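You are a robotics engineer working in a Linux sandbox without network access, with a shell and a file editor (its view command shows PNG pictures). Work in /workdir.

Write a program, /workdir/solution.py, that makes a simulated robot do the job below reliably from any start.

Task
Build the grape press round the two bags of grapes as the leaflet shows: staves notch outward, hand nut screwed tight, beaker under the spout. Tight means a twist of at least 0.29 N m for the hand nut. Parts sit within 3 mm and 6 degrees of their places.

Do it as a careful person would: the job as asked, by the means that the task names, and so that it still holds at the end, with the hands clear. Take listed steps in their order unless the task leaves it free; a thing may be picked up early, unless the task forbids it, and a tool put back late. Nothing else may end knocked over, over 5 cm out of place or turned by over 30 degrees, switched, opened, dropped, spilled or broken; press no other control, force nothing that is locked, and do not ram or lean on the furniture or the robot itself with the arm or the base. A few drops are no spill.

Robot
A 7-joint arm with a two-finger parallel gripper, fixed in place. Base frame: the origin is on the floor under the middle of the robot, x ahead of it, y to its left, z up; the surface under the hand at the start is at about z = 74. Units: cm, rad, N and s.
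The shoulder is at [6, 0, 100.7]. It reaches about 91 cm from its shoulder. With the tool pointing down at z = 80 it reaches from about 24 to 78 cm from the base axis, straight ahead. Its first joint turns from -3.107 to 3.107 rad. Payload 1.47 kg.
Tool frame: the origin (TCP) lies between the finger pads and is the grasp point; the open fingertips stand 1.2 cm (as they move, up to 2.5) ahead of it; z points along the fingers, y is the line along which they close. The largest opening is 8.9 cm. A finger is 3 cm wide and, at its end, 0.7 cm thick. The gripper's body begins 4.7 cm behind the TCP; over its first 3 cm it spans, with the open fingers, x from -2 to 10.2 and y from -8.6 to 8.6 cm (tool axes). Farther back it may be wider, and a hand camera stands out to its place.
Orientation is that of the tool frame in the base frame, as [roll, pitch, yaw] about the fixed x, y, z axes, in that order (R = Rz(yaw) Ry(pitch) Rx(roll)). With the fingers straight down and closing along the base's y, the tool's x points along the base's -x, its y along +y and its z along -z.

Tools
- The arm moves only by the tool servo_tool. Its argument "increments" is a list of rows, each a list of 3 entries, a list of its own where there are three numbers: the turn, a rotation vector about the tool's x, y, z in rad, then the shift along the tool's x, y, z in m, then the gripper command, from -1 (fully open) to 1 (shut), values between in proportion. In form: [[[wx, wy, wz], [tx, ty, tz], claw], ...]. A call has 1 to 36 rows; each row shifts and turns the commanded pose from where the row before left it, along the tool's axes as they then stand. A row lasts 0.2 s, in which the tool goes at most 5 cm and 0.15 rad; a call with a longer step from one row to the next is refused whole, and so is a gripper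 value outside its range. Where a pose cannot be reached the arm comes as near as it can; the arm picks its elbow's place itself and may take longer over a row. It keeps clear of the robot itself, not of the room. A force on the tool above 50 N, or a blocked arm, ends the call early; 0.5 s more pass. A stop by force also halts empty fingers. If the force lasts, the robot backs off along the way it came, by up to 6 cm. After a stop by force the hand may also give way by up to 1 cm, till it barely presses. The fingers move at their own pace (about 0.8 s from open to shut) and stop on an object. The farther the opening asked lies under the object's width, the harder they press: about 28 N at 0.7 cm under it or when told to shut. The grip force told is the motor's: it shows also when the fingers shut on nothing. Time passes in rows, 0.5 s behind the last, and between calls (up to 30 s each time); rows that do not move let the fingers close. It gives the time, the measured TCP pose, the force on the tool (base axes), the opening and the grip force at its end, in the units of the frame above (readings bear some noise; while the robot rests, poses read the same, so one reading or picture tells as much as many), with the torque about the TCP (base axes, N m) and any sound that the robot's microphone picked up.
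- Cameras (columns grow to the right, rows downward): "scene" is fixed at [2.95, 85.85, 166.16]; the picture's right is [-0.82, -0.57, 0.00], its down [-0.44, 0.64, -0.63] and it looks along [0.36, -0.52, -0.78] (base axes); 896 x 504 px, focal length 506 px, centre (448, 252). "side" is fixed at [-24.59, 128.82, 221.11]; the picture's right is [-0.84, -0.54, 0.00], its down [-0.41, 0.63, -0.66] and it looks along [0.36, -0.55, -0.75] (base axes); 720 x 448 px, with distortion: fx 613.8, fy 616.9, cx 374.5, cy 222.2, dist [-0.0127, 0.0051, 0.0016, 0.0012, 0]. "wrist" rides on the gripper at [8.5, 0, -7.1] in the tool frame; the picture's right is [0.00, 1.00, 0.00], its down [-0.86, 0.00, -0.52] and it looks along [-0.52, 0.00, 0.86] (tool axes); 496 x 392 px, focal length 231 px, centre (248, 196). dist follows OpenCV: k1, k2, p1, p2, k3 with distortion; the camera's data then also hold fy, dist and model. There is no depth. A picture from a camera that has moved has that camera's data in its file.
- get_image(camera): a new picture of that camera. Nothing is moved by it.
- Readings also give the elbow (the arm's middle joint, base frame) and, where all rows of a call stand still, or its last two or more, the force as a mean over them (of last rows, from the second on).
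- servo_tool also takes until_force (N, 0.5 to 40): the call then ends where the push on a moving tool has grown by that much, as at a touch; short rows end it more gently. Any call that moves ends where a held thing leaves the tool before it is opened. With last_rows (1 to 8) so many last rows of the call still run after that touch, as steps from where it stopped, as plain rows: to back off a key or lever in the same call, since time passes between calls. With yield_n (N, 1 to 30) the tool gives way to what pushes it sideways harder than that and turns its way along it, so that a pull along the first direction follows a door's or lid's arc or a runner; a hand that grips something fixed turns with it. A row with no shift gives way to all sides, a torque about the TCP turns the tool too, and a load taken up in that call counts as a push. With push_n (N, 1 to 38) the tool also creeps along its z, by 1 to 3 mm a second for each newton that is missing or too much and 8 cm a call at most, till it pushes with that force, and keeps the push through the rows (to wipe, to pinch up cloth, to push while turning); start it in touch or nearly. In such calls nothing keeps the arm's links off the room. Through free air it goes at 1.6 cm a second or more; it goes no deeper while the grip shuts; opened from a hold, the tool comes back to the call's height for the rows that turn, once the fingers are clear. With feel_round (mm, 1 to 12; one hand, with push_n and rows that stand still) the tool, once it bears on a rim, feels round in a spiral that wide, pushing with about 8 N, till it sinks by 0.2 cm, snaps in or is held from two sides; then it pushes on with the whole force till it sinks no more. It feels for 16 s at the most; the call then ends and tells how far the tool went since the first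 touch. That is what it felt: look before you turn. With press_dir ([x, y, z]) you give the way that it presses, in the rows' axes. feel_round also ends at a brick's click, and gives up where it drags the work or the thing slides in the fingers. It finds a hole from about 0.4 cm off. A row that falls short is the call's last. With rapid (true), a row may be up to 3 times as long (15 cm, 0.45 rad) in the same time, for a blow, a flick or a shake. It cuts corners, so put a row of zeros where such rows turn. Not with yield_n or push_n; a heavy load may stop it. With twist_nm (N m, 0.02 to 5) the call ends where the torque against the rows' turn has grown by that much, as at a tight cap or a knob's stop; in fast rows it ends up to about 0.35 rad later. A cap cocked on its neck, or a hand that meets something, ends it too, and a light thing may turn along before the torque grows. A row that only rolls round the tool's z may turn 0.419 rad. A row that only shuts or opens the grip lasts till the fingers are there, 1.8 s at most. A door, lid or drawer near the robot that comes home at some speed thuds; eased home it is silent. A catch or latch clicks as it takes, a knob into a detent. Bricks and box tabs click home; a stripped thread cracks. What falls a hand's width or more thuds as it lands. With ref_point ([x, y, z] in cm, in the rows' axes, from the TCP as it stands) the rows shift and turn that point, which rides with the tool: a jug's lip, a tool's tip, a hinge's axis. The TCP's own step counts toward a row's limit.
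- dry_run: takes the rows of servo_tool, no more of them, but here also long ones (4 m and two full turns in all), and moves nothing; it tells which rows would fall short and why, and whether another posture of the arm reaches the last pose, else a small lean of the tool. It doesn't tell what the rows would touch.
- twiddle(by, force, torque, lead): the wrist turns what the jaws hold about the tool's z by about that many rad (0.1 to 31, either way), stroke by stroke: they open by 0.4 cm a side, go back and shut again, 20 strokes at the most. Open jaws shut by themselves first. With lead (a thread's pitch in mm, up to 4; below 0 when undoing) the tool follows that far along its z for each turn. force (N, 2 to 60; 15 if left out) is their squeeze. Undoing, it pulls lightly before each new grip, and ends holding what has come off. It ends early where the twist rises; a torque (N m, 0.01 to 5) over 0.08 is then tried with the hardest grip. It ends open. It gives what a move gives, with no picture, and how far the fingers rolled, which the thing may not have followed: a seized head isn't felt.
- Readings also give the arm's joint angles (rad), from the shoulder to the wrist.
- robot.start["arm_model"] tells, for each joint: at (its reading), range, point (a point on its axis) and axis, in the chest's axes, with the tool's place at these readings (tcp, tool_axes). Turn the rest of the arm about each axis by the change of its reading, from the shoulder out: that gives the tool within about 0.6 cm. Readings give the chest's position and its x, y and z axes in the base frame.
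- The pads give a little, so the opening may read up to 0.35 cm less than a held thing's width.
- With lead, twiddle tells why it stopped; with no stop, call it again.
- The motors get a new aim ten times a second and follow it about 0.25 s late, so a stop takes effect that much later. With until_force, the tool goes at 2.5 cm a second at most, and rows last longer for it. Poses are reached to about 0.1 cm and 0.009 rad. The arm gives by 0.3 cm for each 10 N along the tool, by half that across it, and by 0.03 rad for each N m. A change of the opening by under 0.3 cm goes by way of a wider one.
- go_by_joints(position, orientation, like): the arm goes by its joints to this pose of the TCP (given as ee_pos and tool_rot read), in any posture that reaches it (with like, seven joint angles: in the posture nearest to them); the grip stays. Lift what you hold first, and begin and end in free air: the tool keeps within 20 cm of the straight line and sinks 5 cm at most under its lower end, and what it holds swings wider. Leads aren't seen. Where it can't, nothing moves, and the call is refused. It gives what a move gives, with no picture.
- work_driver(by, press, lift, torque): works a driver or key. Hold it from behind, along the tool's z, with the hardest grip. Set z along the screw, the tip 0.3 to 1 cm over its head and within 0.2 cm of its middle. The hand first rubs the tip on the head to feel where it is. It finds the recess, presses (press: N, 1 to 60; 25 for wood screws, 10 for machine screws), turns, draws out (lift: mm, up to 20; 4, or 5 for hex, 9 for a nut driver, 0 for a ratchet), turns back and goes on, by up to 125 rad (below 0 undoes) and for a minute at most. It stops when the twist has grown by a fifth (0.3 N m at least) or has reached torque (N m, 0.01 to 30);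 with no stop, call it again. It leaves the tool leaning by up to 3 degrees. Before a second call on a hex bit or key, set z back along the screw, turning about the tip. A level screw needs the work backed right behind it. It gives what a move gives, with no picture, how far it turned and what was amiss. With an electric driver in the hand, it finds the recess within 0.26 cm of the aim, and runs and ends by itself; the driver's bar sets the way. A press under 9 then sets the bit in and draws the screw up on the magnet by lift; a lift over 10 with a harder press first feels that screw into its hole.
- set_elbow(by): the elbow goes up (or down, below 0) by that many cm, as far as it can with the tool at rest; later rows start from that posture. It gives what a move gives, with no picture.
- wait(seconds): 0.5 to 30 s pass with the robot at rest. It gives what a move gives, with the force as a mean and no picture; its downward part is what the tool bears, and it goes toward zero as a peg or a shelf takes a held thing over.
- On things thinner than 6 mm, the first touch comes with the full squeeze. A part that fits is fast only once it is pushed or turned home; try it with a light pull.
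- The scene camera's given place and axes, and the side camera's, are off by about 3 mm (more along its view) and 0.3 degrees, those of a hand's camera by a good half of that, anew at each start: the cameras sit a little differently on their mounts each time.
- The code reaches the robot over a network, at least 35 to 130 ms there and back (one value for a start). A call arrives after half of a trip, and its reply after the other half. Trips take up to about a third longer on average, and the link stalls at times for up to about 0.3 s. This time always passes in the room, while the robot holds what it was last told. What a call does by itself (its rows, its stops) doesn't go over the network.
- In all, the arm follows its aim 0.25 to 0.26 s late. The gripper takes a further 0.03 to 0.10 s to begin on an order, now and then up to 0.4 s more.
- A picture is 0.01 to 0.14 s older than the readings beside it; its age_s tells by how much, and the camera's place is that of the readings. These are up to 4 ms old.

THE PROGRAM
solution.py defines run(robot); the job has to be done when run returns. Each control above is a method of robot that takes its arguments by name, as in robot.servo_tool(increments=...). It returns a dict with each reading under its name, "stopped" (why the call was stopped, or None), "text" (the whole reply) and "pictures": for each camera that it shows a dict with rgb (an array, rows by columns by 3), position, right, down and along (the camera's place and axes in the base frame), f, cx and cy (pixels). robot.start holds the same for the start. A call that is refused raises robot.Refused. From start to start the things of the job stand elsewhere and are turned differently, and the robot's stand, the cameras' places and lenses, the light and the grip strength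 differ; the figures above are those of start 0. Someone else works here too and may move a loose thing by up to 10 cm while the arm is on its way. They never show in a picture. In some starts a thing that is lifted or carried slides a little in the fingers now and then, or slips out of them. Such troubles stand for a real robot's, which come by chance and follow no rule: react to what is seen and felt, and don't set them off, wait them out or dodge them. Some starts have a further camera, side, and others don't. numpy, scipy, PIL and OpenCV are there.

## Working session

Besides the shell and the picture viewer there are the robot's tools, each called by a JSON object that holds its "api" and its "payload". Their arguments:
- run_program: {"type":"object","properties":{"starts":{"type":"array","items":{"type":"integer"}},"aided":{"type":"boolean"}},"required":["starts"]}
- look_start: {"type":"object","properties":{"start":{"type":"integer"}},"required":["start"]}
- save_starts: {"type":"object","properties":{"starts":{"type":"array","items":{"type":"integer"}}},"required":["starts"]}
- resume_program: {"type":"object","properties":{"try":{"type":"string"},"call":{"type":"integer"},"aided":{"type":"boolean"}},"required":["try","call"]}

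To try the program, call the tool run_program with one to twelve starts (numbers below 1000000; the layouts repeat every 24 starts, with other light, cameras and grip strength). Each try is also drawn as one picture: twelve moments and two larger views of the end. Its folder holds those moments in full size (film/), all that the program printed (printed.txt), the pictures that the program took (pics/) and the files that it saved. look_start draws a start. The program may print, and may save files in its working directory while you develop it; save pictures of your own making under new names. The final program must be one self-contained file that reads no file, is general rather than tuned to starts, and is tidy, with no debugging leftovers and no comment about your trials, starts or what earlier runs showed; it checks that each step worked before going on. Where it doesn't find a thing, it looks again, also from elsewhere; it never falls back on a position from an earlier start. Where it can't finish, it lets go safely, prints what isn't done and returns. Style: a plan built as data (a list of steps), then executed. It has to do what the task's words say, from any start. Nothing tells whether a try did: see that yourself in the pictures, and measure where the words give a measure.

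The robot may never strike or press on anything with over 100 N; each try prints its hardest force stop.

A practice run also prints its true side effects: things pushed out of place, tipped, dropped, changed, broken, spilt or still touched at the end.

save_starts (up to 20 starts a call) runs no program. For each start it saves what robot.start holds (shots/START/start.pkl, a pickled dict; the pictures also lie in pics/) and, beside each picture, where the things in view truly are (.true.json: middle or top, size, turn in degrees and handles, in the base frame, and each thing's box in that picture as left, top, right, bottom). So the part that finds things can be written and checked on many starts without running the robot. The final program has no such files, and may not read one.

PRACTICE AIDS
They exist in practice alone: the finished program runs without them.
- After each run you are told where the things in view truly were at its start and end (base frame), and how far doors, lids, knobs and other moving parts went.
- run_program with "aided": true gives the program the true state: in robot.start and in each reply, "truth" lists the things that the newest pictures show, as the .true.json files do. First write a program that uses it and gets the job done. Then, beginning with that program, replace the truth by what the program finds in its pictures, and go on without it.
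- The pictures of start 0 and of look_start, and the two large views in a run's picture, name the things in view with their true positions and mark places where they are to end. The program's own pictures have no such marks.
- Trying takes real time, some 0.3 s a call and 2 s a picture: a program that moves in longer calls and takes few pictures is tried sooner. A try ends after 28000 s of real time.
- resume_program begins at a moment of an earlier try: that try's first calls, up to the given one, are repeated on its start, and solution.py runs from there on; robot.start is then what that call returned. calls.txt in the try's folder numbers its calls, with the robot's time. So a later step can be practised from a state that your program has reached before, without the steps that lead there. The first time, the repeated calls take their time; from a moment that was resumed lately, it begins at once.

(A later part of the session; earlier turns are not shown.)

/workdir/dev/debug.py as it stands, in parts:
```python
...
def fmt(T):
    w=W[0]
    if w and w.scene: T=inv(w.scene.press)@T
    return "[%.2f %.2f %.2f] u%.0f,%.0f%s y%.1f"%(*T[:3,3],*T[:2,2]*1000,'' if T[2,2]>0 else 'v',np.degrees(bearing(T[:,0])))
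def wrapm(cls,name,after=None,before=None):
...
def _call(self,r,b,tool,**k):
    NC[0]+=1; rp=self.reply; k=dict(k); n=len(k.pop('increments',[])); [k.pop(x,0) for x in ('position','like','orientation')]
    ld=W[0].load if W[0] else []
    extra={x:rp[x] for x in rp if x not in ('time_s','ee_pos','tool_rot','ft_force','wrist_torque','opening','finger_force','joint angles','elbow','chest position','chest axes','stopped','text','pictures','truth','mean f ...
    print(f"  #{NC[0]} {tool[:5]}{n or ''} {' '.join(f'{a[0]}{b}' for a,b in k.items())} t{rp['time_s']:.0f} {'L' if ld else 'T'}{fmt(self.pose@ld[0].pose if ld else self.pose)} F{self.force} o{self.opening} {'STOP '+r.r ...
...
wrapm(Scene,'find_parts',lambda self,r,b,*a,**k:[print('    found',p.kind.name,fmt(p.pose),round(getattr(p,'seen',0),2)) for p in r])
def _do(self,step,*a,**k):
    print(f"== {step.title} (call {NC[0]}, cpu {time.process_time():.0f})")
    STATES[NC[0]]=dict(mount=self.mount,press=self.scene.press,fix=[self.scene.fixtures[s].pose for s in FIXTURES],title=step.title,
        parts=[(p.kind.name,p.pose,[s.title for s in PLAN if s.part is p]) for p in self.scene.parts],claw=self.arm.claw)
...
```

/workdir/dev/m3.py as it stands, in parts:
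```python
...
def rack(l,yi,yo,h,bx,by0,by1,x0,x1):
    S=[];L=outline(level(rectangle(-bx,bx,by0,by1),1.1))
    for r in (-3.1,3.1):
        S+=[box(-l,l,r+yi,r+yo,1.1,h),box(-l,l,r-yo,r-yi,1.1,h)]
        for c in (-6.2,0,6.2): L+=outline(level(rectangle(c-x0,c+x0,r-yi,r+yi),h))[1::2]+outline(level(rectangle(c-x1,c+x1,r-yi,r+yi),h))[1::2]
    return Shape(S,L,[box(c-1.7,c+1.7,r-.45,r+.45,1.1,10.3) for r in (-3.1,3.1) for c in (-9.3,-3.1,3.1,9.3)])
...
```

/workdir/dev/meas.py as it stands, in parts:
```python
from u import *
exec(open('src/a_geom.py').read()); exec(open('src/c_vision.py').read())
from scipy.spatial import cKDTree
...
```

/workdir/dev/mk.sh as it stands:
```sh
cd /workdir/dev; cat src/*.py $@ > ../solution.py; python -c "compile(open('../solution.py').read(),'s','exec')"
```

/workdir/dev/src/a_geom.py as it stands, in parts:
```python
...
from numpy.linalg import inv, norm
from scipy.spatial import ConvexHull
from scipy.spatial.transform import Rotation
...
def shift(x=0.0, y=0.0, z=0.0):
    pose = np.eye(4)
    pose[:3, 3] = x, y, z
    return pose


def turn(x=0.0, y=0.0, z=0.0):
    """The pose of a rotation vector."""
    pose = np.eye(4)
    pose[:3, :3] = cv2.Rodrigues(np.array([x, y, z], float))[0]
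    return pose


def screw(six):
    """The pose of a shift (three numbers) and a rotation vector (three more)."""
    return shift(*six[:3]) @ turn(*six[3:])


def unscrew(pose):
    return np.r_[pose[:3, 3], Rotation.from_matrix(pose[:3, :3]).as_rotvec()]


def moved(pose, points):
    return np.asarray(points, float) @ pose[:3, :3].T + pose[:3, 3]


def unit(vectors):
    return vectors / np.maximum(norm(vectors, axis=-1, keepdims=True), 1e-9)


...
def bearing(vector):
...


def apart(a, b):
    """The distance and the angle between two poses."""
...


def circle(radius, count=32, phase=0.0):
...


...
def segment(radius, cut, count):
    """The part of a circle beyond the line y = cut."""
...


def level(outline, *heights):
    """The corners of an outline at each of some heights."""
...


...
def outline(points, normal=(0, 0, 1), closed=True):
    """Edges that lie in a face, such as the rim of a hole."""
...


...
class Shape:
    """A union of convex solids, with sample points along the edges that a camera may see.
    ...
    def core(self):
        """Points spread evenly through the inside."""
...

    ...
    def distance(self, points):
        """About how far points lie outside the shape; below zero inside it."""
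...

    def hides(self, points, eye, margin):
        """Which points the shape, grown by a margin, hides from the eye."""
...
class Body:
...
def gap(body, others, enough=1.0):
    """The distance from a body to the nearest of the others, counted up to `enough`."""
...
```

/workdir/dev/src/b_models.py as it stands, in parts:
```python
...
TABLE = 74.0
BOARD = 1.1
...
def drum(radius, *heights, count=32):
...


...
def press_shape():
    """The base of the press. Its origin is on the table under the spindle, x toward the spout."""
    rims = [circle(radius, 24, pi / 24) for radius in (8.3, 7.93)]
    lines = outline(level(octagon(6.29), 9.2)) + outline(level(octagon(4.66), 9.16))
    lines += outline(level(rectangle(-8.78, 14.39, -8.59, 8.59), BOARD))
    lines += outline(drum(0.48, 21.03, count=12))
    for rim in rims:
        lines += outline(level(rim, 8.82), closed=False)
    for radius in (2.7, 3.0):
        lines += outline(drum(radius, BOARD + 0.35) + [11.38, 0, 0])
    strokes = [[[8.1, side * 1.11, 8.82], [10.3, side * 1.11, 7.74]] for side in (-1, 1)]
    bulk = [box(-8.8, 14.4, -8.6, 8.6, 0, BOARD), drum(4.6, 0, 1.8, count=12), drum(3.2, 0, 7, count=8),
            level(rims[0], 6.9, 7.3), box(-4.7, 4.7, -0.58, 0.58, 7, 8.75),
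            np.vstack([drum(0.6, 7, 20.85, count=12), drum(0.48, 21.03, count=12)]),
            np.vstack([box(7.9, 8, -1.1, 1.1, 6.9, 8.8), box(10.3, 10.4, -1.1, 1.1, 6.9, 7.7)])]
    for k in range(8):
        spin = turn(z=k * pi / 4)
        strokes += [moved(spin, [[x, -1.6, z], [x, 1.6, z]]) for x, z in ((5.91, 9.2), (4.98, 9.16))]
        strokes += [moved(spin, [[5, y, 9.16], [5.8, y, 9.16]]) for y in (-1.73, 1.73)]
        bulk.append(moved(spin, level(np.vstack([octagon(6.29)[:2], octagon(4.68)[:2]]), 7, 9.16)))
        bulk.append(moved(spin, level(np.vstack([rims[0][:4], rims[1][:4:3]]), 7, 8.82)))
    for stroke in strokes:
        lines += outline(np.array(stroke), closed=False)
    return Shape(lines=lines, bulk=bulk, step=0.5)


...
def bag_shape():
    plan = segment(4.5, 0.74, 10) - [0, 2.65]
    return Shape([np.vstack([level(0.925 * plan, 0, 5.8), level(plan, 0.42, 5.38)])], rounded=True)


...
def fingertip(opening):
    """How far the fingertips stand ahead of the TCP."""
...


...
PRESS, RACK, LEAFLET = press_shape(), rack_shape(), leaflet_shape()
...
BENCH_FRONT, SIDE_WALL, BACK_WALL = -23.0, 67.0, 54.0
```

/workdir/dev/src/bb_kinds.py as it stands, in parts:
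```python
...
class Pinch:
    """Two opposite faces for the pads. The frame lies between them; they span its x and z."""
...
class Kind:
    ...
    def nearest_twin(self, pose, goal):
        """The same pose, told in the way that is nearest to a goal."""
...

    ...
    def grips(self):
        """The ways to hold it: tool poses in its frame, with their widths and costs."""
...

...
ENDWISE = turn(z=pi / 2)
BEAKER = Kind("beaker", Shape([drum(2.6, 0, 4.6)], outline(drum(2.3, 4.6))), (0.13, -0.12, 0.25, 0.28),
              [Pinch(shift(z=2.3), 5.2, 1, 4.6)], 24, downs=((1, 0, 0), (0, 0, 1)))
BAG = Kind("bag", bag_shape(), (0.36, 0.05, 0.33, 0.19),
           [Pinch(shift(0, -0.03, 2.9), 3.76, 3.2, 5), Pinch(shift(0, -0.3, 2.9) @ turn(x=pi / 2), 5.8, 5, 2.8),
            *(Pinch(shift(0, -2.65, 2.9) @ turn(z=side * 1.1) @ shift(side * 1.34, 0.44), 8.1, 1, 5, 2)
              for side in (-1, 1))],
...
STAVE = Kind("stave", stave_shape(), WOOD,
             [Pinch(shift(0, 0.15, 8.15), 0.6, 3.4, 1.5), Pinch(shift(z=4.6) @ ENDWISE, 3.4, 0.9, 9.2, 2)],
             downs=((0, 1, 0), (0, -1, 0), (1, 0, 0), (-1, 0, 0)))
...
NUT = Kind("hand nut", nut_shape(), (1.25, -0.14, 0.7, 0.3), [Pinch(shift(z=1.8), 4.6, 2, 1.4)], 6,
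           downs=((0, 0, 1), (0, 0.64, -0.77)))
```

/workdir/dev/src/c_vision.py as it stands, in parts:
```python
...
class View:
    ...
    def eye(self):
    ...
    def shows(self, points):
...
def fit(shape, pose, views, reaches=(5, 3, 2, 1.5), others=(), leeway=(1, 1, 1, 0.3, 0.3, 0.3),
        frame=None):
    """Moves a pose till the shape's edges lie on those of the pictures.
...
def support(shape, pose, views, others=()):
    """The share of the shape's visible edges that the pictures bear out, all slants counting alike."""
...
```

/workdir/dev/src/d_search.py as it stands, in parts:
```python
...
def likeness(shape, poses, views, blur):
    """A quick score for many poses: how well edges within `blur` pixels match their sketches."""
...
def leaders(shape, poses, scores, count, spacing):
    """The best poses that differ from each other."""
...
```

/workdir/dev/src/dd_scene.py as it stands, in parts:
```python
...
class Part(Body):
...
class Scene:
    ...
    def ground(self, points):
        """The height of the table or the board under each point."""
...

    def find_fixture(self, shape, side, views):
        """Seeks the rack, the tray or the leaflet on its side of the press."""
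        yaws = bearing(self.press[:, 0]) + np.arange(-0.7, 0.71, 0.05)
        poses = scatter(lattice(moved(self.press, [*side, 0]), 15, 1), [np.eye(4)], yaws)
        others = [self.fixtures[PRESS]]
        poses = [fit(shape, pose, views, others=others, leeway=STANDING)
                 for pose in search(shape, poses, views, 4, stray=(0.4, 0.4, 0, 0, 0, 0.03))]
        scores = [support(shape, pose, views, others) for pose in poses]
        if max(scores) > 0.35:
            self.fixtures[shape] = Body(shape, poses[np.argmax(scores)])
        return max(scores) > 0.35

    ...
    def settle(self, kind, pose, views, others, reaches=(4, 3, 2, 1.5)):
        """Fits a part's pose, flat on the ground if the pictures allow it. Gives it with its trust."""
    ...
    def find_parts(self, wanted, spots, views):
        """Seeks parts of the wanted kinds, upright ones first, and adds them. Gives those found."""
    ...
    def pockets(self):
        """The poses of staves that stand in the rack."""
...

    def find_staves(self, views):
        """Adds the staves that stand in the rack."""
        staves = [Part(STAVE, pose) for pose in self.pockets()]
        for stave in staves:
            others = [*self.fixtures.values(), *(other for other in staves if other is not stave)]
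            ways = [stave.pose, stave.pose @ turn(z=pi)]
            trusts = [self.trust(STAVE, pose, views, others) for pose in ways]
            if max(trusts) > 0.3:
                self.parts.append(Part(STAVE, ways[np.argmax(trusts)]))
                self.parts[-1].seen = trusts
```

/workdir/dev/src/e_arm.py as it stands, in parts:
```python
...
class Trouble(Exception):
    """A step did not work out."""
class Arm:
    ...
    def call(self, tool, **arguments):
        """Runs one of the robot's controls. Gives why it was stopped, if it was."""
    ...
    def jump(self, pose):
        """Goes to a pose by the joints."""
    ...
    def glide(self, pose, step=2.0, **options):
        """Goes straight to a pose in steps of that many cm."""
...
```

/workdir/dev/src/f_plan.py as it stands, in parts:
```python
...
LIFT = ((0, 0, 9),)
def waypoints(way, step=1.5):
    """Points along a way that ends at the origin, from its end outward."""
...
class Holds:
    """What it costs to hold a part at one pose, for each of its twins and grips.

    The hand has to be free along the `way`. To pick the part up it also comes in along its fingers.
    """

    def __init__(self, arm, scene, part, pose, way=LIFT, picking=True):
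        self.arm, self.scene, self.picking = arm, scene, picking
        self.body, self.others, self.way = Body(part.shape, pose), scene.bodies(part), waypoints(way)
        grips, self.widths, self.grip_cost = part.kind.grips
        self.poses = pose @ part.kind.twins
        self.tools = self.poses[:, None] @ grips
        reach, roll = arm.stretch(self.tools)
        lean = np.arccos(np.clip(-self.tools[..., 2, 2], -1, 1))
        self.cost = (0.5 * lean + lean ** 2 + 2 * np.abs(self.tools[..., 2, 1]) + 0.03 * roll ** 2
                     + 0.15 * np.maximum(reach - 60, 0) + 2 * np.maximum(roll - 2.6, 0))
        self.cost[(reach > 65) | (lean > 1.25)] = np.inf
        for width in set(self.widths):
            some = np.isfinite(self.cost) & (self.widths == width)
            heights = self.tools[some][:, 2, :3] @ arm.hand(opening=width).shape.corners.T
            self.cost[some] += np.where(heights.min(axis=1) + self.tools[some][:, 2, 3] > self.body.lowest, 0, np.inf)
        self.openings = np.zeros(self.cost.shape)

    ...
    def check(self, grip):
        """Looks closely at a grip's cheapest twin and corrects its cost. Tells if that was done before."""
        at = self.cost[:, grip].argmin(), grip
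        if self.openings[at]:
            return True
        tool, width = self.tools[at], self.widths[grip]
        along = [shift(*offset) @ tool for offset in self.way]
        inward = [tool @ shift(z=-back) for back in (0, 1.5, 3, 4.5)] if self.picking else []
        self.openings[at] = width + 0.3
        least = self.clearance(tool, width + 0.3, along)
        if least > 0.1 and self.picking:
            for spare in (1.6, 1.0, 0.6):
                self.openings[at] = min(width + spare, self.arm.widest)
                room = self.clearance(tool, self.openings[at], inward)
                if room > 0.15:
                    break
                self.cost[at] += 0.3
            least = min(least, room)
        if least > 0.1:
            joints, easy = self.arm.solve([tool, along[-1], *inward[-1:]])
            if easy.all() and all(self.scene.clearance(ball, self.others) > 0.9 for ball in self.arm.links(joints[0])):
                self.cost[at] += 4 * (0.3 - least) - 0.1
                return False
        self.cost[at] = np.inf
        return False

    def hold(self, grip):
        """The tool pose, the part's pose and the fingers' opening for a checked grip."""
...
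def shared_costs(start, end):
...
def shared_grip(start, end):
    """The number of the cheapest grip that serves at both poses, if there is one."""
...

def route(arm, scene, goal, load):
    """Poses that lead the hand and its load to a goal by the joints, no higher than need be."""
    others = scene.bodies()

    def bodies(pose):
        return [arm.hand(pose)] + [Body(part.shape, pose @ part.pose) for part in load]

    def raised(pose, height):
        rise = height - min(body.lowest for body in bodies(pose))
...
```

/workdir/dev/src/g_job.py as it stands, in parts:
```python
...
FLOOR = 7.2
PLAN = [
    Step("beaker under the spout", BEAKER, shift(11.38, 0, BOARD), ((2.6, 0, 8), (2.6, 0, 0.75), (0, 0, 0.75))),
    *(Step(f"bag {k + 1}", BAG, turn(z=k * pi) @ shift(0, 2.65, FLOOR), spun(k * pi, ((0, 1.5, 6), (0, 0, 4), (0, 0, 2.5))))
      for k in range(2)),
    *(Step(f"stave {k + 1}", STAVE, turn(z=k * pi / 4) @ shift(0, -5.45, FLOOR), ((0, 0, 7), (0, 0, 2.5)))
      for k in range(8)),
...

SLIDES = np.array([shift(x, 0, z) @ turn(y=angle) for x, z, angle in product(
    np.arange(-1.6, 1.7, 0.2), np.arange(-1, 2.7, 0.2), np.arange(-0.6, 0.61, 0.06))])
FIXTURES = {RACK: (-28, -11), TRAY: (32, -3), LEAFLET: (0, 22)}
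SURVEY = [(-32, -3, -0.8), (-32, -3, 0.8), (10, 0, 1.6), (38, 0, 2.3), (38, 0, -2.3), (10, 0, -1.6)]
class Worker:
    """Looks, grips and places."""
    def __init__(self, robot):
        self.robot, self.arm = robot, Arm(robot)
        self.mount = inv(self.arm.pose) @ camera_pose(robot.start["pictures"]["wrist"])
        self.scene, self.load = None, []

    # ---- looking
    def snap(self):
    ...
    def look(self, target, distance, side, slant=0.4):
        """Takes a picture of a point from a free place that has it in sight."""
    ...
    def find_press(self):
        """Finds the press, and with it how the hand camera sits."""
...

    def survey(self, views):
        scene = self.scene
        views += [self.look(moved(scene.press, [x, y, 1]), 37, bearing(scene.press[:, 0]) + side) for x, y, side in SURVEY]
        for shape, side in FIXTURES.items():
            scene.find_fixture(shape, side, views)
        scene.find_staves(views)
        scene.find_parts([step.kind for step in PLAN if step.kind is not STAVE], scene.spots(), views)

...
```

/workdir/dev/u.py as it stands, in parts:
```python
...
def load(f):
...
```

View /workdir/v/a.png

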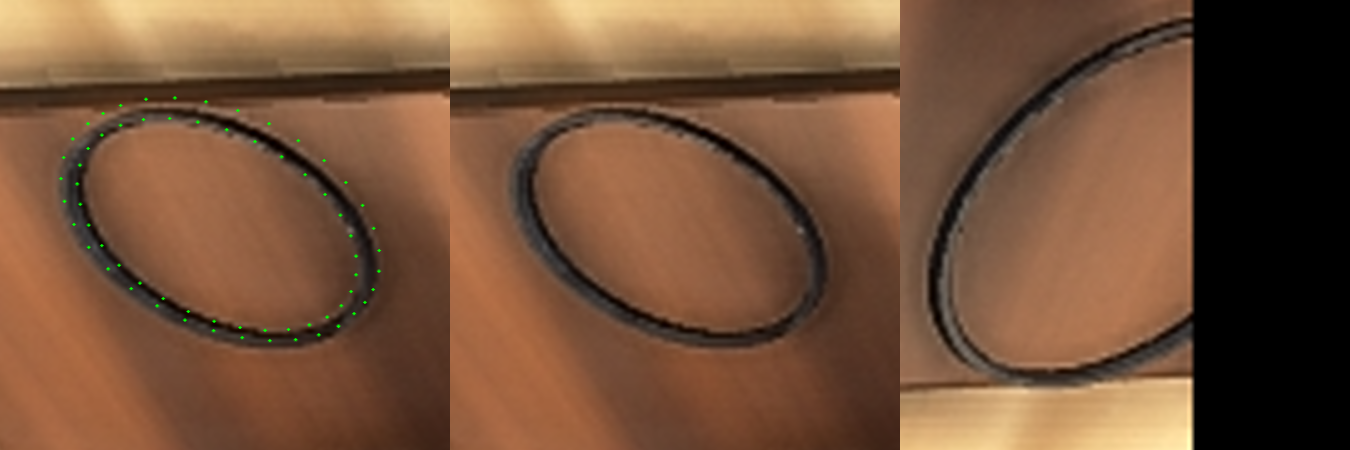

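```bash
cd /workdir/dev && python - <<'E'
s=open('src/b_models.py').read()
s=s.replace('''    for radius in (2.7, 3.0):
        lines += outline(drum(radius, BOARD + 0.35) + [11.38, 0, 0])
''','''    lines += outline(drum(2.93, BOARD + 0.42) + [11.3, 0, 0])
''')
s=s.replace("segment(4.5, 0.74, 10) - [0, 2.65]","segment(4.48, 0.67, 10) - [0, 2.575]")
s=s.replace("level(0.925 * plan, 0, 5.8), level(plan, 0.42, 5.38)","level(0.9 * plan - [0, 0.03], 0, 5.8), level(plan, 0.43, 5.37)")
open('src/b_models.py','w').write(s)
s=open('src/bb_kinds.py').read()
s=s.replace('''Shape([drum(2.6, 0, 4.6)], outline(drum(2.3, 4.6))), (0.13, -0.12, 0.25, 0.28),
              [''','''Shape([np.vstack([drum(2.52, 0), drum(2.61, 4.6)])], outline(drum(2.32, 4.6))),
              (0.13, -0.12, 0.25, 0.28), [''')
s=s.replace("Pinch(shift(0, -0.03, 2.9), 3.76, 3.2, 5)","Pinch(shift(z=2.9), 3.8, 3.2, 5)").replace("shift(0, -2.65, 2.9)","shift(0, -2.575, 2.9)")
open('src/bb_kinds.py','w').write(s)

s=open('src/f_plan.py').read()
s=s.replace('''    The hand has to be free along the `way`. To pick the part up it also comes in along its fingers.
''','''    The hand has to be free along the `way`. To pick the part up it also comes in along its fingers.
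    A part that is `held` at some width has one grip only.
''')
s=s.replace("way=LIFT, picking=True):","way=LIFT, picking=True, held=None):")
s=s.replace('''        self.body, self.others, self.way = Body(part.shape, pose), scene.bodies(part), waypoints(way)
        grips, self.widths, self.grip_cost = part.kind.grips
''','''        self.body, self.others, self.way = Body(part.shape, pose), scene.bodies(part), np.array(way, float)
        grips, self.widths, self.grip_cost = part.kind.grips
        if held:
            grips, self.widths, self.grip_cost = inv(part.pose)[None], np.array([held]), np.zeros(1)
''')
s=s.replace("for offset in self.way]","for offset in waypoints(self.way)]")
s=s.replace('''def route(arm''','''def parking(arm, scene, part, near):
    """Free places near a point where a part may be put down, upright ones first, each with its way."""
    kind, others = part.kind, scene.bodies(part)
    if kind is STAVE:
        for pocket in sorted(scene.pockets(), key=lambda pose: norm(pose[:3, 3] - near)):
            if gap(Body(kind.shape, pocket), others[len(scene.fixtures):]) > 0.5:
                for side in (0, pi):
                    yield pocket @ turn(z=side), ((0, 0, 5), (0, 0, 2.7))
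    spots = scene.spots(2)
    radius = norm(kind.shape.corners - kind.shape.middle, axis=1).max()
    room = np.minimum(moved(inv(scene.press), spots)[:, 1] - BENCH_FRONT - 2, scene.room(spots + [0, 0, 50]) - 10)
    for body, height in product(others, (1.2, 4, 7)):
        room = np.minimum(room, body.shape.distance(moved(inv(body.pose), spots + [0, 0, height]))
                          if isinstance(body, Part) else scene.sidestep(body, spots))
    even = np.all([scene.ground(spots + [*aside, 0]) == spots[:, 2] for aside in circle(radius + 0.5, 10)], axis=0)
    costs = (0.04 * norm(spots - near, axis=1) + 0.5 * np.maximum(radius + 7 - room, 0)
             + 0.3 * np.maximum(np.abs(norm((spots - arm.shoulder)[:, :2], axis=1) - 48) - 10, 0))
    order = np.argsort(costs)
    spots, chosen = spots[order[(even & (room > radius + 1))[order]]], []
    while len(spots) and len(chosen) < 3:
        chosen.append(spots[0])
        spots = spots[norm(spots - spots[0], axis=1) > 8]
    for rest, spot, yaw in product(kind.rests, chosen, np.arange(8) * pi / 4):
        yield shift(*spot) @ turn(z=yaw) @ rest, ((0, 0, 4), (0, 0, 1))


def route(arm''')
open('src/f_plan.py','w').write(s)

s=open('src/f_plan.py').read()
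s=s.replace('''    for body, height in product(others, (1.2, 4, 7)):
        room = np.minimum(room, body.shape.distance(moved(inv(body.pose), spots + [0, 0, height]))
                          if isinstance(body, Part) else scene.sidestep(body, spots))
''','''    for body in others:
        points = moved(body.pose, body.shape.frame)
        points = points[isinstance(body, Part) | (points[:, 2] > TABLE + BOARD + 0.3), :2]
        if len(points):
            room = np.minimum(room, KDTree(points).query(spots[:, :2])[0])
''')
s=s.replace("    spots = scene.spots(2)\n","    spots = scene.spots(2)\n    spots = spots[moved(inv(scene.fixtures[RACK].pose), spots)[:, 0] > -10]\n")
open('src/f_plan.py','w').write(s)
s=open('src/a_geom.py').read()
s=s.replace("import ConvexHull","import ConvexHull, KDTree")
open('src/a_geom.py','w').write(s)

s=open('src/dd_scene.py').read()
s=s.replace('''    def find_fixture(''','''    def in_sight(self, part, eye):
        """Which of some points in a part nothing hides from an eye."""
        points = moved(part.pose, part.shape.core[:30])
        hidden = [body.shape.hides(moved(inv(body.pose), points), moved(inv(body.pose), eye), 0)
                  for body in self.bodies(part)]
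        return points[~np.any(hidden, axis=0)]

    def gone(self, part, views):
        """Whether the views show a part's place well, and the part is not there."""
        views = [view for view in views
                 if norm(view.eye - part.middle) < 45 and view.shows(self.in_sight(part, view.eye)).sum() > 24]
        return bool(views) and self.settle(part.kind, part.pose, views, self.bodies(part))[1] < 0.22

    def find_fixture(''')
i=s.index('    def find_staves(')
s=s[:i]+'''    def find_staves(self, views, count):
        """Adds up to so many staves that stand in the rack. Gives those found."""
        staves = [Part(STAVE, pose) for pose in self.pockets()]
        staves = [stave for stave in staves if gap(stave, self.parts) > 0.3]
        trusts = [max(self.trust(STAVE, stave.pose @ turn(z=side), views, self.bodies()) for side in (0, pi))
                  for stave in staves]
        found = [staves[k] for k in np.argsort(trusts)[::-1][:count] if trusts[k] > 0.26]
        self.parts += found
        return found
'''
open('src/dd_scene.py','w').write(s)

s=open('src/g_job.py').read()
s=s.replace("shift(11.38, 0, BOARD)","shift(11.3, 0, BOARD)").replace("shift(0, 2.65, FLOOR)","shift(0, 2.64, FLOOR)")
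s=s.replace("        self.scene, self.load = None, []\n","        self.scene, self.load, self.width, self.lost = None, [], 0, []\n")
i=s.index('    def survey(')
s=s[:i]+'''    def survey(self, swing=0.0):
        """Pictures of the whole bench."""
        press = self.scene.press
        return [self.look(moved(press, [x, y, 1]), 37, bearing(press[:, 0]) + side + swing) for x, y, side in SURVEY]

    def take_stock(self):
        """Finds the press, what stands around it, and all parts."""
        views = self.find_press() + self.survey()
        for shape, side in FIXTURES.items():
            self.scene.find_fixture(shape, side, views)
        self.lost = [(step.kind, None) for step in PLAN]
        self.spot_lost(self.scene.spots(), views)

    def spot_lost(self, spots, views):
        wanted = [kind for kind, _ in self.lost]
        found = self.scene.find_staves(views, wanted.count(STAVE))
        for _ in found:
            wanted.remove(STAVE)
        for part in found + self.scene.find_parts(wanted, spots, views):
            del self.lost[[kind for kind, _ in self.lost].index(part.kind)]

    def find_lost(self):
        """Seeks the missing parts where they were last seen, then all over the bench."""
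        self.swing += 1.0
        for place in [place for _, place in self.lost if place is not None]:
            side = bearing(place - self.arm.shoulder) + self.swing
            place = np.r_[place[:2], TABLE + 3]
            spots = self.scene.spots()
            self.spot_lost(spots[norm(spots - place, axis=1) < 20],
                           [self.look(place, 29, side + k * 2.1) for k in range(3)])
        if self.lost:
            self.spot_lost(self.scene.spots(), self.survey(self.swing))

    def lose(self, part):
        self.scene.parts.remove(part)
        self.lost.append((part.kind, part.middle))

    def inspect(self, part):
        """Looks at a part from two sides and notes where it is now."""
        scene = self.scene
        sides = bearing(part.middle - self.arm.shoulder) + np.arange(12) * pi / 6
        merit = np.array([len(scene.in_sight(part, part.middle + [10 * np.cos(side), 10 * np.sin(side), 18]))
                          for side in sides]) - 2 * np.cos(2 * (sides - sides[0]))
        pairs = merit + merit[:, None] - 30 * np.maximum(np.cos(sides - sides[:, None]), -0.3)
        views = [self.look(part.middle, 21, sides[k], 0.5) for k in divmod(pairs.argmax(), 12)]
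        pose, trust = scene.settle(part.kind, part.pose, views, scene.bodies(part), (6, 4, 3, 2, 1.5))
        if trust < 0.3:
            self.lose(part)
            raise Trouble(f"the {part.kind.name} is not where it was")
        part.pose = pose
        return views

    # ---- moving

    def expect(self, stopped):
        """Raises trouble if a move was stopped."""
        self.check_hold()
        if stopped:
            raise Trouble(stopped.split(";")[0])

    def check_hold(self):
        if self.load and self.arm.opening < max(self.width - 1, 0.3 * self.width):
            self.lose(self.let_go())
            raise Trouble("the part slipped out of the fingers")

    def follow(self, poses):
        for pose in poses:
            self.expect(self.arm.jump(pose))

    def travel(self, pose):
        poses = route(self.arm, self.scene, pose, self.load)
        if not poses:
            raise Trouble("there is no free way")
        self.follow(poses)

    def creep(self, pose, force=6):
        self.expect(self.arm.glide(pose, 0.5, until_force=force))

    # ---- handling

    def pick(self, part, start, grip, views):
        """Takes a last look at a part, grips it and lifts it."""
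        arm, scene = self.arm, self.scene
        tool, pose, opening = start.hold(grip)
        in_part, self.width = inv(pose) @ tool, start.widths[grip]
        arm.grip(opening)
        self.travel(tool @ shift(z=-4.5))
        view = self.snap()
        pose, _ = scene.settle(part.kind, pose, views + [view], scene.bodies(part), (2, 1.5))
        if scene.trust(part.kind, pose, [view], scene.bodies(part)) < 0.2:
            raise Trouble(f"the {part.kind.name} is not where it was")
        self.creep(pose @ in_part)
        arm.grip(0)
        if not self.width - 0.5 < arm.opening < self.width + 0.3 or arm.opening < 0.1:
            arm.grip(opening)
            raise Trouble(f"the fingers missed the {part.kind.name}")
        scene.parts.remove(part)
        part.pose = inv(arm.pose) @ pose
        off = unscrew(shift(z=-1.5) @ part.pose @ in_part @ shift(z=1.5))
        part.pose = shift(z=1.5) @ screw(off * [1, 0, 1, 0, 1, 0]) @ shift(z=-1.5) @ inv(in_part)
        self.load = [part]
        self.creep(shift(z=3) @ arm.aim, 12)
        self.see_held(part)

    def see_held(self, part):
        """Notes how a part sits in the fingers. It may have slid down or turned between the pads."""
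        view, others = self.snap(), self.scene.bodies()
        pads = self.arm.pose @ shift(z=1.5) @ turn(y=np.arctan2(-self.arm.pose[2, 0], -self.arm.pose[2, 2]))
        known = self.arm.pose @ part.pose
        poses = pads @ SLIDES @ inv(pads) @ known
        poses = [known, *leaders(part.shape, poses, likeness(part.shape, poses, [view], 3), 8, 0.5)]
        poses = [fit(part.shape, pose, [view], (5, 3, 2, 1.5), others, (0.02, 0.02, 0.1, 0.01, 0.03, 0.01), pads)
                 for pose in poses]
        scores = [support(part.shape, pose, [view], others) for pose in poses]
        best = np.argmax(scores) if max(scores) > 1.15 * scores[0] else 0
        part.pose = inv(self.arm.pose) @ poses[best]
        return np.round([scores[0], scores[best]], 2)

    def carry(self, part, goal, way):
        """Brings a held part to the start of its way. Gives the twin of the goal that its grip allows."""
        for _ in range(4):
            holds = Holds(self.arm, self.scene, part, goal, way, False, self.width)
            if shared_grip(holds, holds) is None:
                break
            tool, pose, _ = holds.hold(0)
            self.travel(shift(*way[0]) @ tool)
            self.see_held(part)
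            if np.dot(apart(tool @ part.pose, pose), [1, 5]) < 0.3:
                return pose
        raise Trouble(f"the {part.kind.name} sits askew in the fingers")

    def seat(self, part, goal, above):
        """Lowers a held part till it touches. While that is too high, it tries again a little aside."""
        arm = self.arm
        across = unit(arm.pose[:3, 1] * [1, 1, 0])
        for x, y in ASIDE:
            self.see_held(part)
            tool = shift(*(above * [1, 1, 0] + x * np.cross(across, [0, 0, 1]) + y * across)) @ goal @ inv(part.pose)
            self.creep(shift(z=above[2] - 0.1) @ tool, 10)
            arm.glide(shift(z=-0.8) @ tool, 0.15, until_force=4)
            self.check_hold()
            if moved(arm.pose @ part.pose, part.shape.middle)[2] < moved(goal, part.shape.middle)[2] + 0.3:
                return
            if part.kind is NUT:
                return
            self.creep(shift(z=above[2] - 0.1) @ tool, 15)
        raise Trouble(f"the {part.kind.name} does not go in")

    def put(self, part, goal, way):
        """Sets a held part down along a way, lets go and comes back the same way."""
        arm, way = self.arm, np.array(way, float)
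        goal = self.carry(part, goal, way)
        for offset in way[1:]:
            self.creep(shift(*offset) @ goal @ inv(part.pose))
        self.seat(part, goal, way[-1])
        if part.kind is NUT and goal[2, 3] > 90:
            self.snap()
            for _ in range(3):
                arm.call("twiddle", by=20, lead=3, torque=0.4)
                print(arm.reply["text"])
                self.snap()
            raise SystemError
        self.let_go()
        tool = arm.aim
        for offset in way[::-1]:
            self.creep(shift(*offset) @ tool)

    def let_go(self):
        part = self.load.pop()
        part.pose = self.arm.pose @ part.pose
        self.scene.parts.append(part)
        self.arm.grip(self.width + 0.3)
        return part

    def put_aside(self, part):
        """Puts a held part down on the first free place that its grip allows."""
        for pose, way in parking(self.arm, self.scene, part, self.arm.pose[:3, 3]):
            holds = Holds(self.arm, self.scene, part, pose, way, False, self.width)
            if shared_grip(holds, holds) is not None:
                return self.put(part, pose, way)
        raise Trouble(f"there is no place to put the {part.kind.name} down")

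    def bring(self, part, step, views):
        """Brings a part to its place or, if no grip serves both ends, to where it can be gripped anew."""
        arm, scene = self.arm, self.scene
        start = Holds(arm, scene, part, part.pose)
        end = Holds(arm, scene, part, scene.press @ step.place, np.array(step.way) @ scene.press[:3, :3].T, False)
        grip = shared_grip(start, end)
        if grip is None:
            end, grip = stopover(arm, scene, part, start, end)
        self.pick(part, start, grip, views)
        self.put(part, end.body.pose, end.way)

    def recover(self):
        """Gets the hand clear and empty."""
        self.arm.glide(shift(z=4) @ self.arm.aim, 0.5, until_force=15)
        if self.load:
            self.check_hold()
            self.see_held(self.load[0])
            self.put_aside(self.load[0])

    def in_place(self, step):
        goal = self.scene.press @ step.place
        pose = step.kind.nearest_twin(step.part.pose, goal)
        return norm(step.part.middle - moved(goal, step.kind.shape.middle)) < 0.27 and apart(pose, goal)[1] < 0.09

    def choose(self, step):
        """The part for a step: the nearest of its kind that no other step has."""
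        taken = [other.part for other in PLAN if other is not step]
        loose = [part for part in self.scene.parts if part.kind is step.kind and part not in taken]
        if not loose:
            raise Trouble(f"no {step.kind.name} is to be seen")
        return min(loose, key=lambda part: norm(part.middle - moved(self.scene.press @ step.place, part.shape.middle)))

    def do(self, step):
        """Works at a step till its part is seen in place."""
        troubled = False
        for _ in range(7):
            try:
                if troubled:
                    self.recover()
                troubled = False
                if self.lost:
                    self.find_lost()
                if step.part not in self.scene.parts:
                    step.part = self.choose(step)
                views = self.inspect(step.part)
                if self.in_place(step):
                    return
                self.bring(step.part, step, views)
            except Trouble as trouble:
                print(f"{step.title}: {trouble}")
                troubled = True
        raise Trouble("it did not work out in several attempts")


def run(robot):
    worker = Worker(robot)
    worker.take_stock()
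    for step in PLAN:
        worker.do(step)
'''
s=s.replace("self.scene, self.load, self.width, self.lost = None, [], 0, []","self.scene, self.load, self.width, self.lost, self.swing = None, [], 0, [], 0")
s=s.replace('''SLIDES = np.array([shift(x, 0, z) @ turn(y=angle) for x, z, angle in product(
    np.arange(-1.6, 1.7, 0.2), np.arange(-1, 2.7, 0.2), np.arange(-0.6, 0.61, 0.06))])
''','''SLIDES = np.array([shift(z=z) @ turn(y=angle) for z in np.arange(-1, 2.7, 0.1) for angle in np.arange(-0.8, 0.81, 0.03)])
ASIDE = [(0, 0), (0.07, 0), (-0.07, 0), (0, 0.07), (0, -0.07), (0.15, 0), (-0.15, 0), (0.08, 0.1), (-0.08, -0.1),
         (-0.08, 0.1), (0.08, -0.1), (0.25, 0), (-0.25, 0), (0.36, 0), (-0.36, 0)]
''')
open('src/g_job.py','w').write(s)
s=open('src/f_plan.py').read()
s=s.replace('''def route(arm''','''def stopover(arm, scene, part, start, end):
    """A place to put a part down on its way, and the grip that takes it there.

    It is one from which a grip leads on to the end or, failing that, one that rights the part somewhat.
    """
    options = []
    for pose, way in parking(arm, scene, part, part.middle):
        there = Holds(arm, scene, part, pose, way)
        first = shared_grip(start, there)
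        if first is not None:
            second = shared_grip(there, end)
            onward = 50 - 10 * pose[2, 2] if second is None else shared_costs(there, end)[second]
            options.append((shared_costs(start, there)[first] + onward, there, first))
            if sum(cost < 30 for cost, _, _ in options) > 5:
                break
    if not options:
        raise Trouble(f"the hand cannot get at the {part.kind.name}")
    return min(options, key=lambda option: option[0])[1:]


def route(arm''')
open('src/f_plan.py','w').write(s)
s=open('debug.py').read()
s=s.replace("if x not in ('time_s'","if not x.startswith('stopped') and x not in ('time_s'")
s=s.replace("def _do(self","wrapm(Scene,'find_staves',lambda self,r,b,*a,**k:r and print('    found staves',len(r)))\nwrapm(Worker,'pick',None,lambda self,part,start,g,v:print('    grip w',start.widths[g],fmt(start.hold(g)[0]),'tip',moved(part.kind.grips[0][g],[0,0,fingertip(start.widths[g]-.3)]),'cost %.2f'%start.grip_cost[g]))\ndef _do(self")
open('debug.py','w').write(s)
E
sh mk.sh debug.py
```

```text
(no output)
```

{"api": "run_program", "payload": {"starts": [39,32,36], "aided": true}}

```text
start 39: the program ran to its end; ended at 135 s after 84 calls; force stops 0; side effects: none; picture: runs/013_start39/film.png
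truly, at the start (base frame, cm): juice beaker middle [27.8, -24.0, 76.3], turned -54.0 degrees; bag of grapes middle [58.7, -40.1, 76.9], turned -122.0 degrees; half round plate middle [36.0, -47.3, 76.4], turned -135.0 degrees; press block middle [41.9, -14.8, 75.1], turned -11.0 degrees; bag of grapes middle [38.0, -54.5, 78.0], turned 62.0 degrees; half round plate middle [22.1, -50.5, 76.4], turned 42.0 degrees; press block middle [13.3, -58.0, 75.1], turned 73.0 degrees; basket stave middle [68.7, 6.8, 79.7], turned -138.0 degrees; basket stave middle [64.1, 2.6, 79.7], turned -138.0 degrees; basket stave middle [59.4, -1.5, 79.7], turned -138.0 degrees; basket stave middle [54.8, -5.6, 79.7], turned -138.0 degrees; basket stave middle [72.8, 2.2, 79.7], turned -138.0 degrees; basket stave middle [68.2, -2.0, 79.7], turned -138.0 degrees; basket stave middle [63.6, -6.1, 79.7], turned -138.0 degrees; basket stave middle [59.0, -10.2, 79.7], turned -138.0 degrees; basket hoop middle [79.8, -8.8, 75.9], turned 23.0 degrees
truly, at the end (base frame, cm): juice beaker middle [35.3, -26.9, 76.6], turned -110.0 degrees; bag of grapes middle [58.7, -40.1, 76.9], turned -122.0 degrees; half round plate middle [36.0, -47.3, 76.4], turned -135.0 degrees; press block middle [41.9, -14.8, 75.1], turned -11.0 degrees; bag of grapes middle [38.0, -54.5, 78.0], turned 62.0 degrees; half round plate middle [22.1, -50.5, 76.4], turned 42.0 degrees; press block middle [13.3, -58.0, 75.1], turned 73.0 degrees; basket stave middle [68.7, 6.8, 79.7], turned -138.0 degrees; basket stave middle [64.1, 2.6, 79.7], turned -138.0 degrees; basket stave middle [59.4, -1.5, 79.7], turned -138.0 degrees; basket stave middle [54.8, -5.6, 79.7], turned -138.0 degrees; basket stave middle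 [72.8, 2.2, 79.7], turned -138.0 degrees; basket stave middle [68.2, -2.0, 79.7], turned -138.0 degrees; basket stave middle [63.6, -6.1, 79.7], turned -138.0 degrees; basket stave middle [59.0, -10.2, 79.7], turned -138.0 degrees; basket hoop middle [79.8, -8.8, 75.9], turned 23.0 degrees

start 32: the program ran to its end; ended at 109 s after 68 calls; force stops 0; side effects: press beaker is still touched; picture: runs/013_start32/film.png
truly, at the start (base frame, cm): juice beaker middle [37.4, -23.5, 76.3], turned 125.0 degrees; bag of grapes middle [65.7, 11.4, 76.9], turned 102.0 degrees; half round plate middle [53.9, 2.0, 76.4], turned -90.0 degrees; press block middle [66.6, -11.6, 75.1], turned 92.0 degrees; bag of grapes middle [55.4, -21.1, 76.9], turned 170.0 degrees; half round plate middle [47.2, 1.8, 76.4], turned -93.0 degrees; press block middle [37.3, 14.1, 75.1], turned -167.0 degrees; basket stave middle [37.8, 64.4, 79.7], turned -87.0 degrees; basket stave middle [38.1, 58.2, 79.7], turned -87.0 degrees; basket stave middle [38.5, 52.0, 79.7], turned -87.0 degrees; basket stave middle [38.9, 45.8, 79.7], turned -87.0 degrees; basket stave middle [43.9, 64.7, 79.7], turned -87.0 degrees; basket stave middle [44.3, 58.6, 79.7], turned -87.0 degrees; basket stave middle [44.7, 52.4, 79.7], turned -87.0 degrees; basket stave middle [45.1, 46.2, 79.7], turned -87.0 degrees; basket hoop middle [62.2, 59.9, 75.9], turned -74.0 degrees
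truly, at the end (base frame, cm): juice beaker middle [51.3, 16.1, 79.1], turned 72.0 degrees; bag of grapes middle [65.7, 11.4, 76.9], turned 102.0 degrees; half round plate middle [53.9, 2.0, 76.4], turned -90.0 degrees; press block middle [66.6, -11.6, 75.1], turned 92.0 degrees; bag of grapes middle [55.4, -21.1, 76.9], turned 170.0 degrees; half round plate middle [47.2, 1.8, 76.4], turned -93.0 degrees; press block middle [37.3, 14.1, 75.1], turned -167.0 degrees; basket stave middle [37.8, 64.4, 79.7], turned -87.0 degrees; basket stave middle [38.1, 58.2, 79.7], turned -87.0 degrees; basket stave middle [38.5, 52.0, 79.7], turned -87.0 degrees; basket stave middle [38.9, 45.8, 79.7], turned -87.0 degrees; basket stave middle [43.9, 64.7, 79.7], turned -87.0 degrees; basket stave middle [44.3, 58.6, 79.7], turned -87.0 degrees; basket stave middle [44.7, 52.4, 79.7], turned -87.0 degrees; basket stave middle [45.1, 46.2, 79.7], turned -87.0 degrees; basket hoop middle [62.2, 59.9, 75.9], turned -74.0 degrees

start 36: the program ran to its end; ended at 117 s after 68 calls; force stops 0; side effects: press beaker is still touched; picture: runs/013_start36/film.png
truly, at the start (base frame, cm): juice beaker middle [26.8, -16.4, 76.3], turned -46.0 degrees; bag of grapes middle [59.6, -19.5, 78.0], turned 53.0 degrees; half round plate middle [51.6, 4.0, 76.4], turned 171.0 degrees; press block middle [63.5, -6.8, 75.1], turned 83.0 degrees; bag of grapes middle [33.7, -28.2, 76.9], turned 144.0 degrees; half round plate middle [49.8, -14.6, 76.4], turned -88.0 degrees; press block middle [40.2, -18.0, 76.2], turned -106.0 degrees; basket stave middle [34.5, 62.8, 79.7], turned -106.0 degrees; basket stave middle [32.7, 56.9, 79.7], turned -106.0 degrees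; basket stave middle [30.9, 51.0, 79.7], turned -106.0 degrees; basket stave middle [29.2, 45.0, 79.7], turned -106.0 degrees; basket stave middle [40.4, 61.1, 79.7], turned -106.0 degrees; basket stave middle [38.6, 55.1, 79.7], turned -106.0 degrees; basket stave middle [36.9, 49.2, 79.7], turned -106.0 degrees; basket stave middle [35.1, 43.3, 79.7], turned -106.0 degrees; basket hoop middle [56.4, 55.6, 75.9], turned -61.0 degrees
truly, at the end (base frame, cm): juice beaker middle [45.9, 11.0, 79.1], turned -87.0 degrees; bag of grapes middle [59.6, -19.5, 78.0], turned 53.0 degrees; half round plate middle [51.6, 4.0, 76.4], turned 171.0 degrees; press block middle [63.5, -6.8, 75.1], turned 83.0 degrees; bag of grapes middle [33.7, -28.2, 76.9], turned 144.0 degrees; half round plate middle [49.8, -14.6, 76.4], turned -88.0 degrees; press block middle [40.2, -18.0, 76.2], turned -106.0 degrees; basket stave middle [34.5, 62.8, 79.7], turned -106.0 degrees; basket stave middle [32.7, 56.9, 79.7], turned -106.0 degrees; basket stave middle [30.9, 51.0, 79.7], turned -106.0 degrees; basket stave middle [29.2, 45.0, 79.7], turned -106.0 degrees; basket stave middle [40.4, 61.1, 79.7], turned -106.0 degrees; basket stave middle [38.6, 55.1, 79.7], turned -106.0 degrees; basket stave middle [36.9, 49.2, 79.7], turned -106.0 degrees; basket stave middle [35.1, 43.3, 79.7], turned -106.0 degrees; basket hoop middle [56.4, 55.6, 75.9], turned -61.0 degrees
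```

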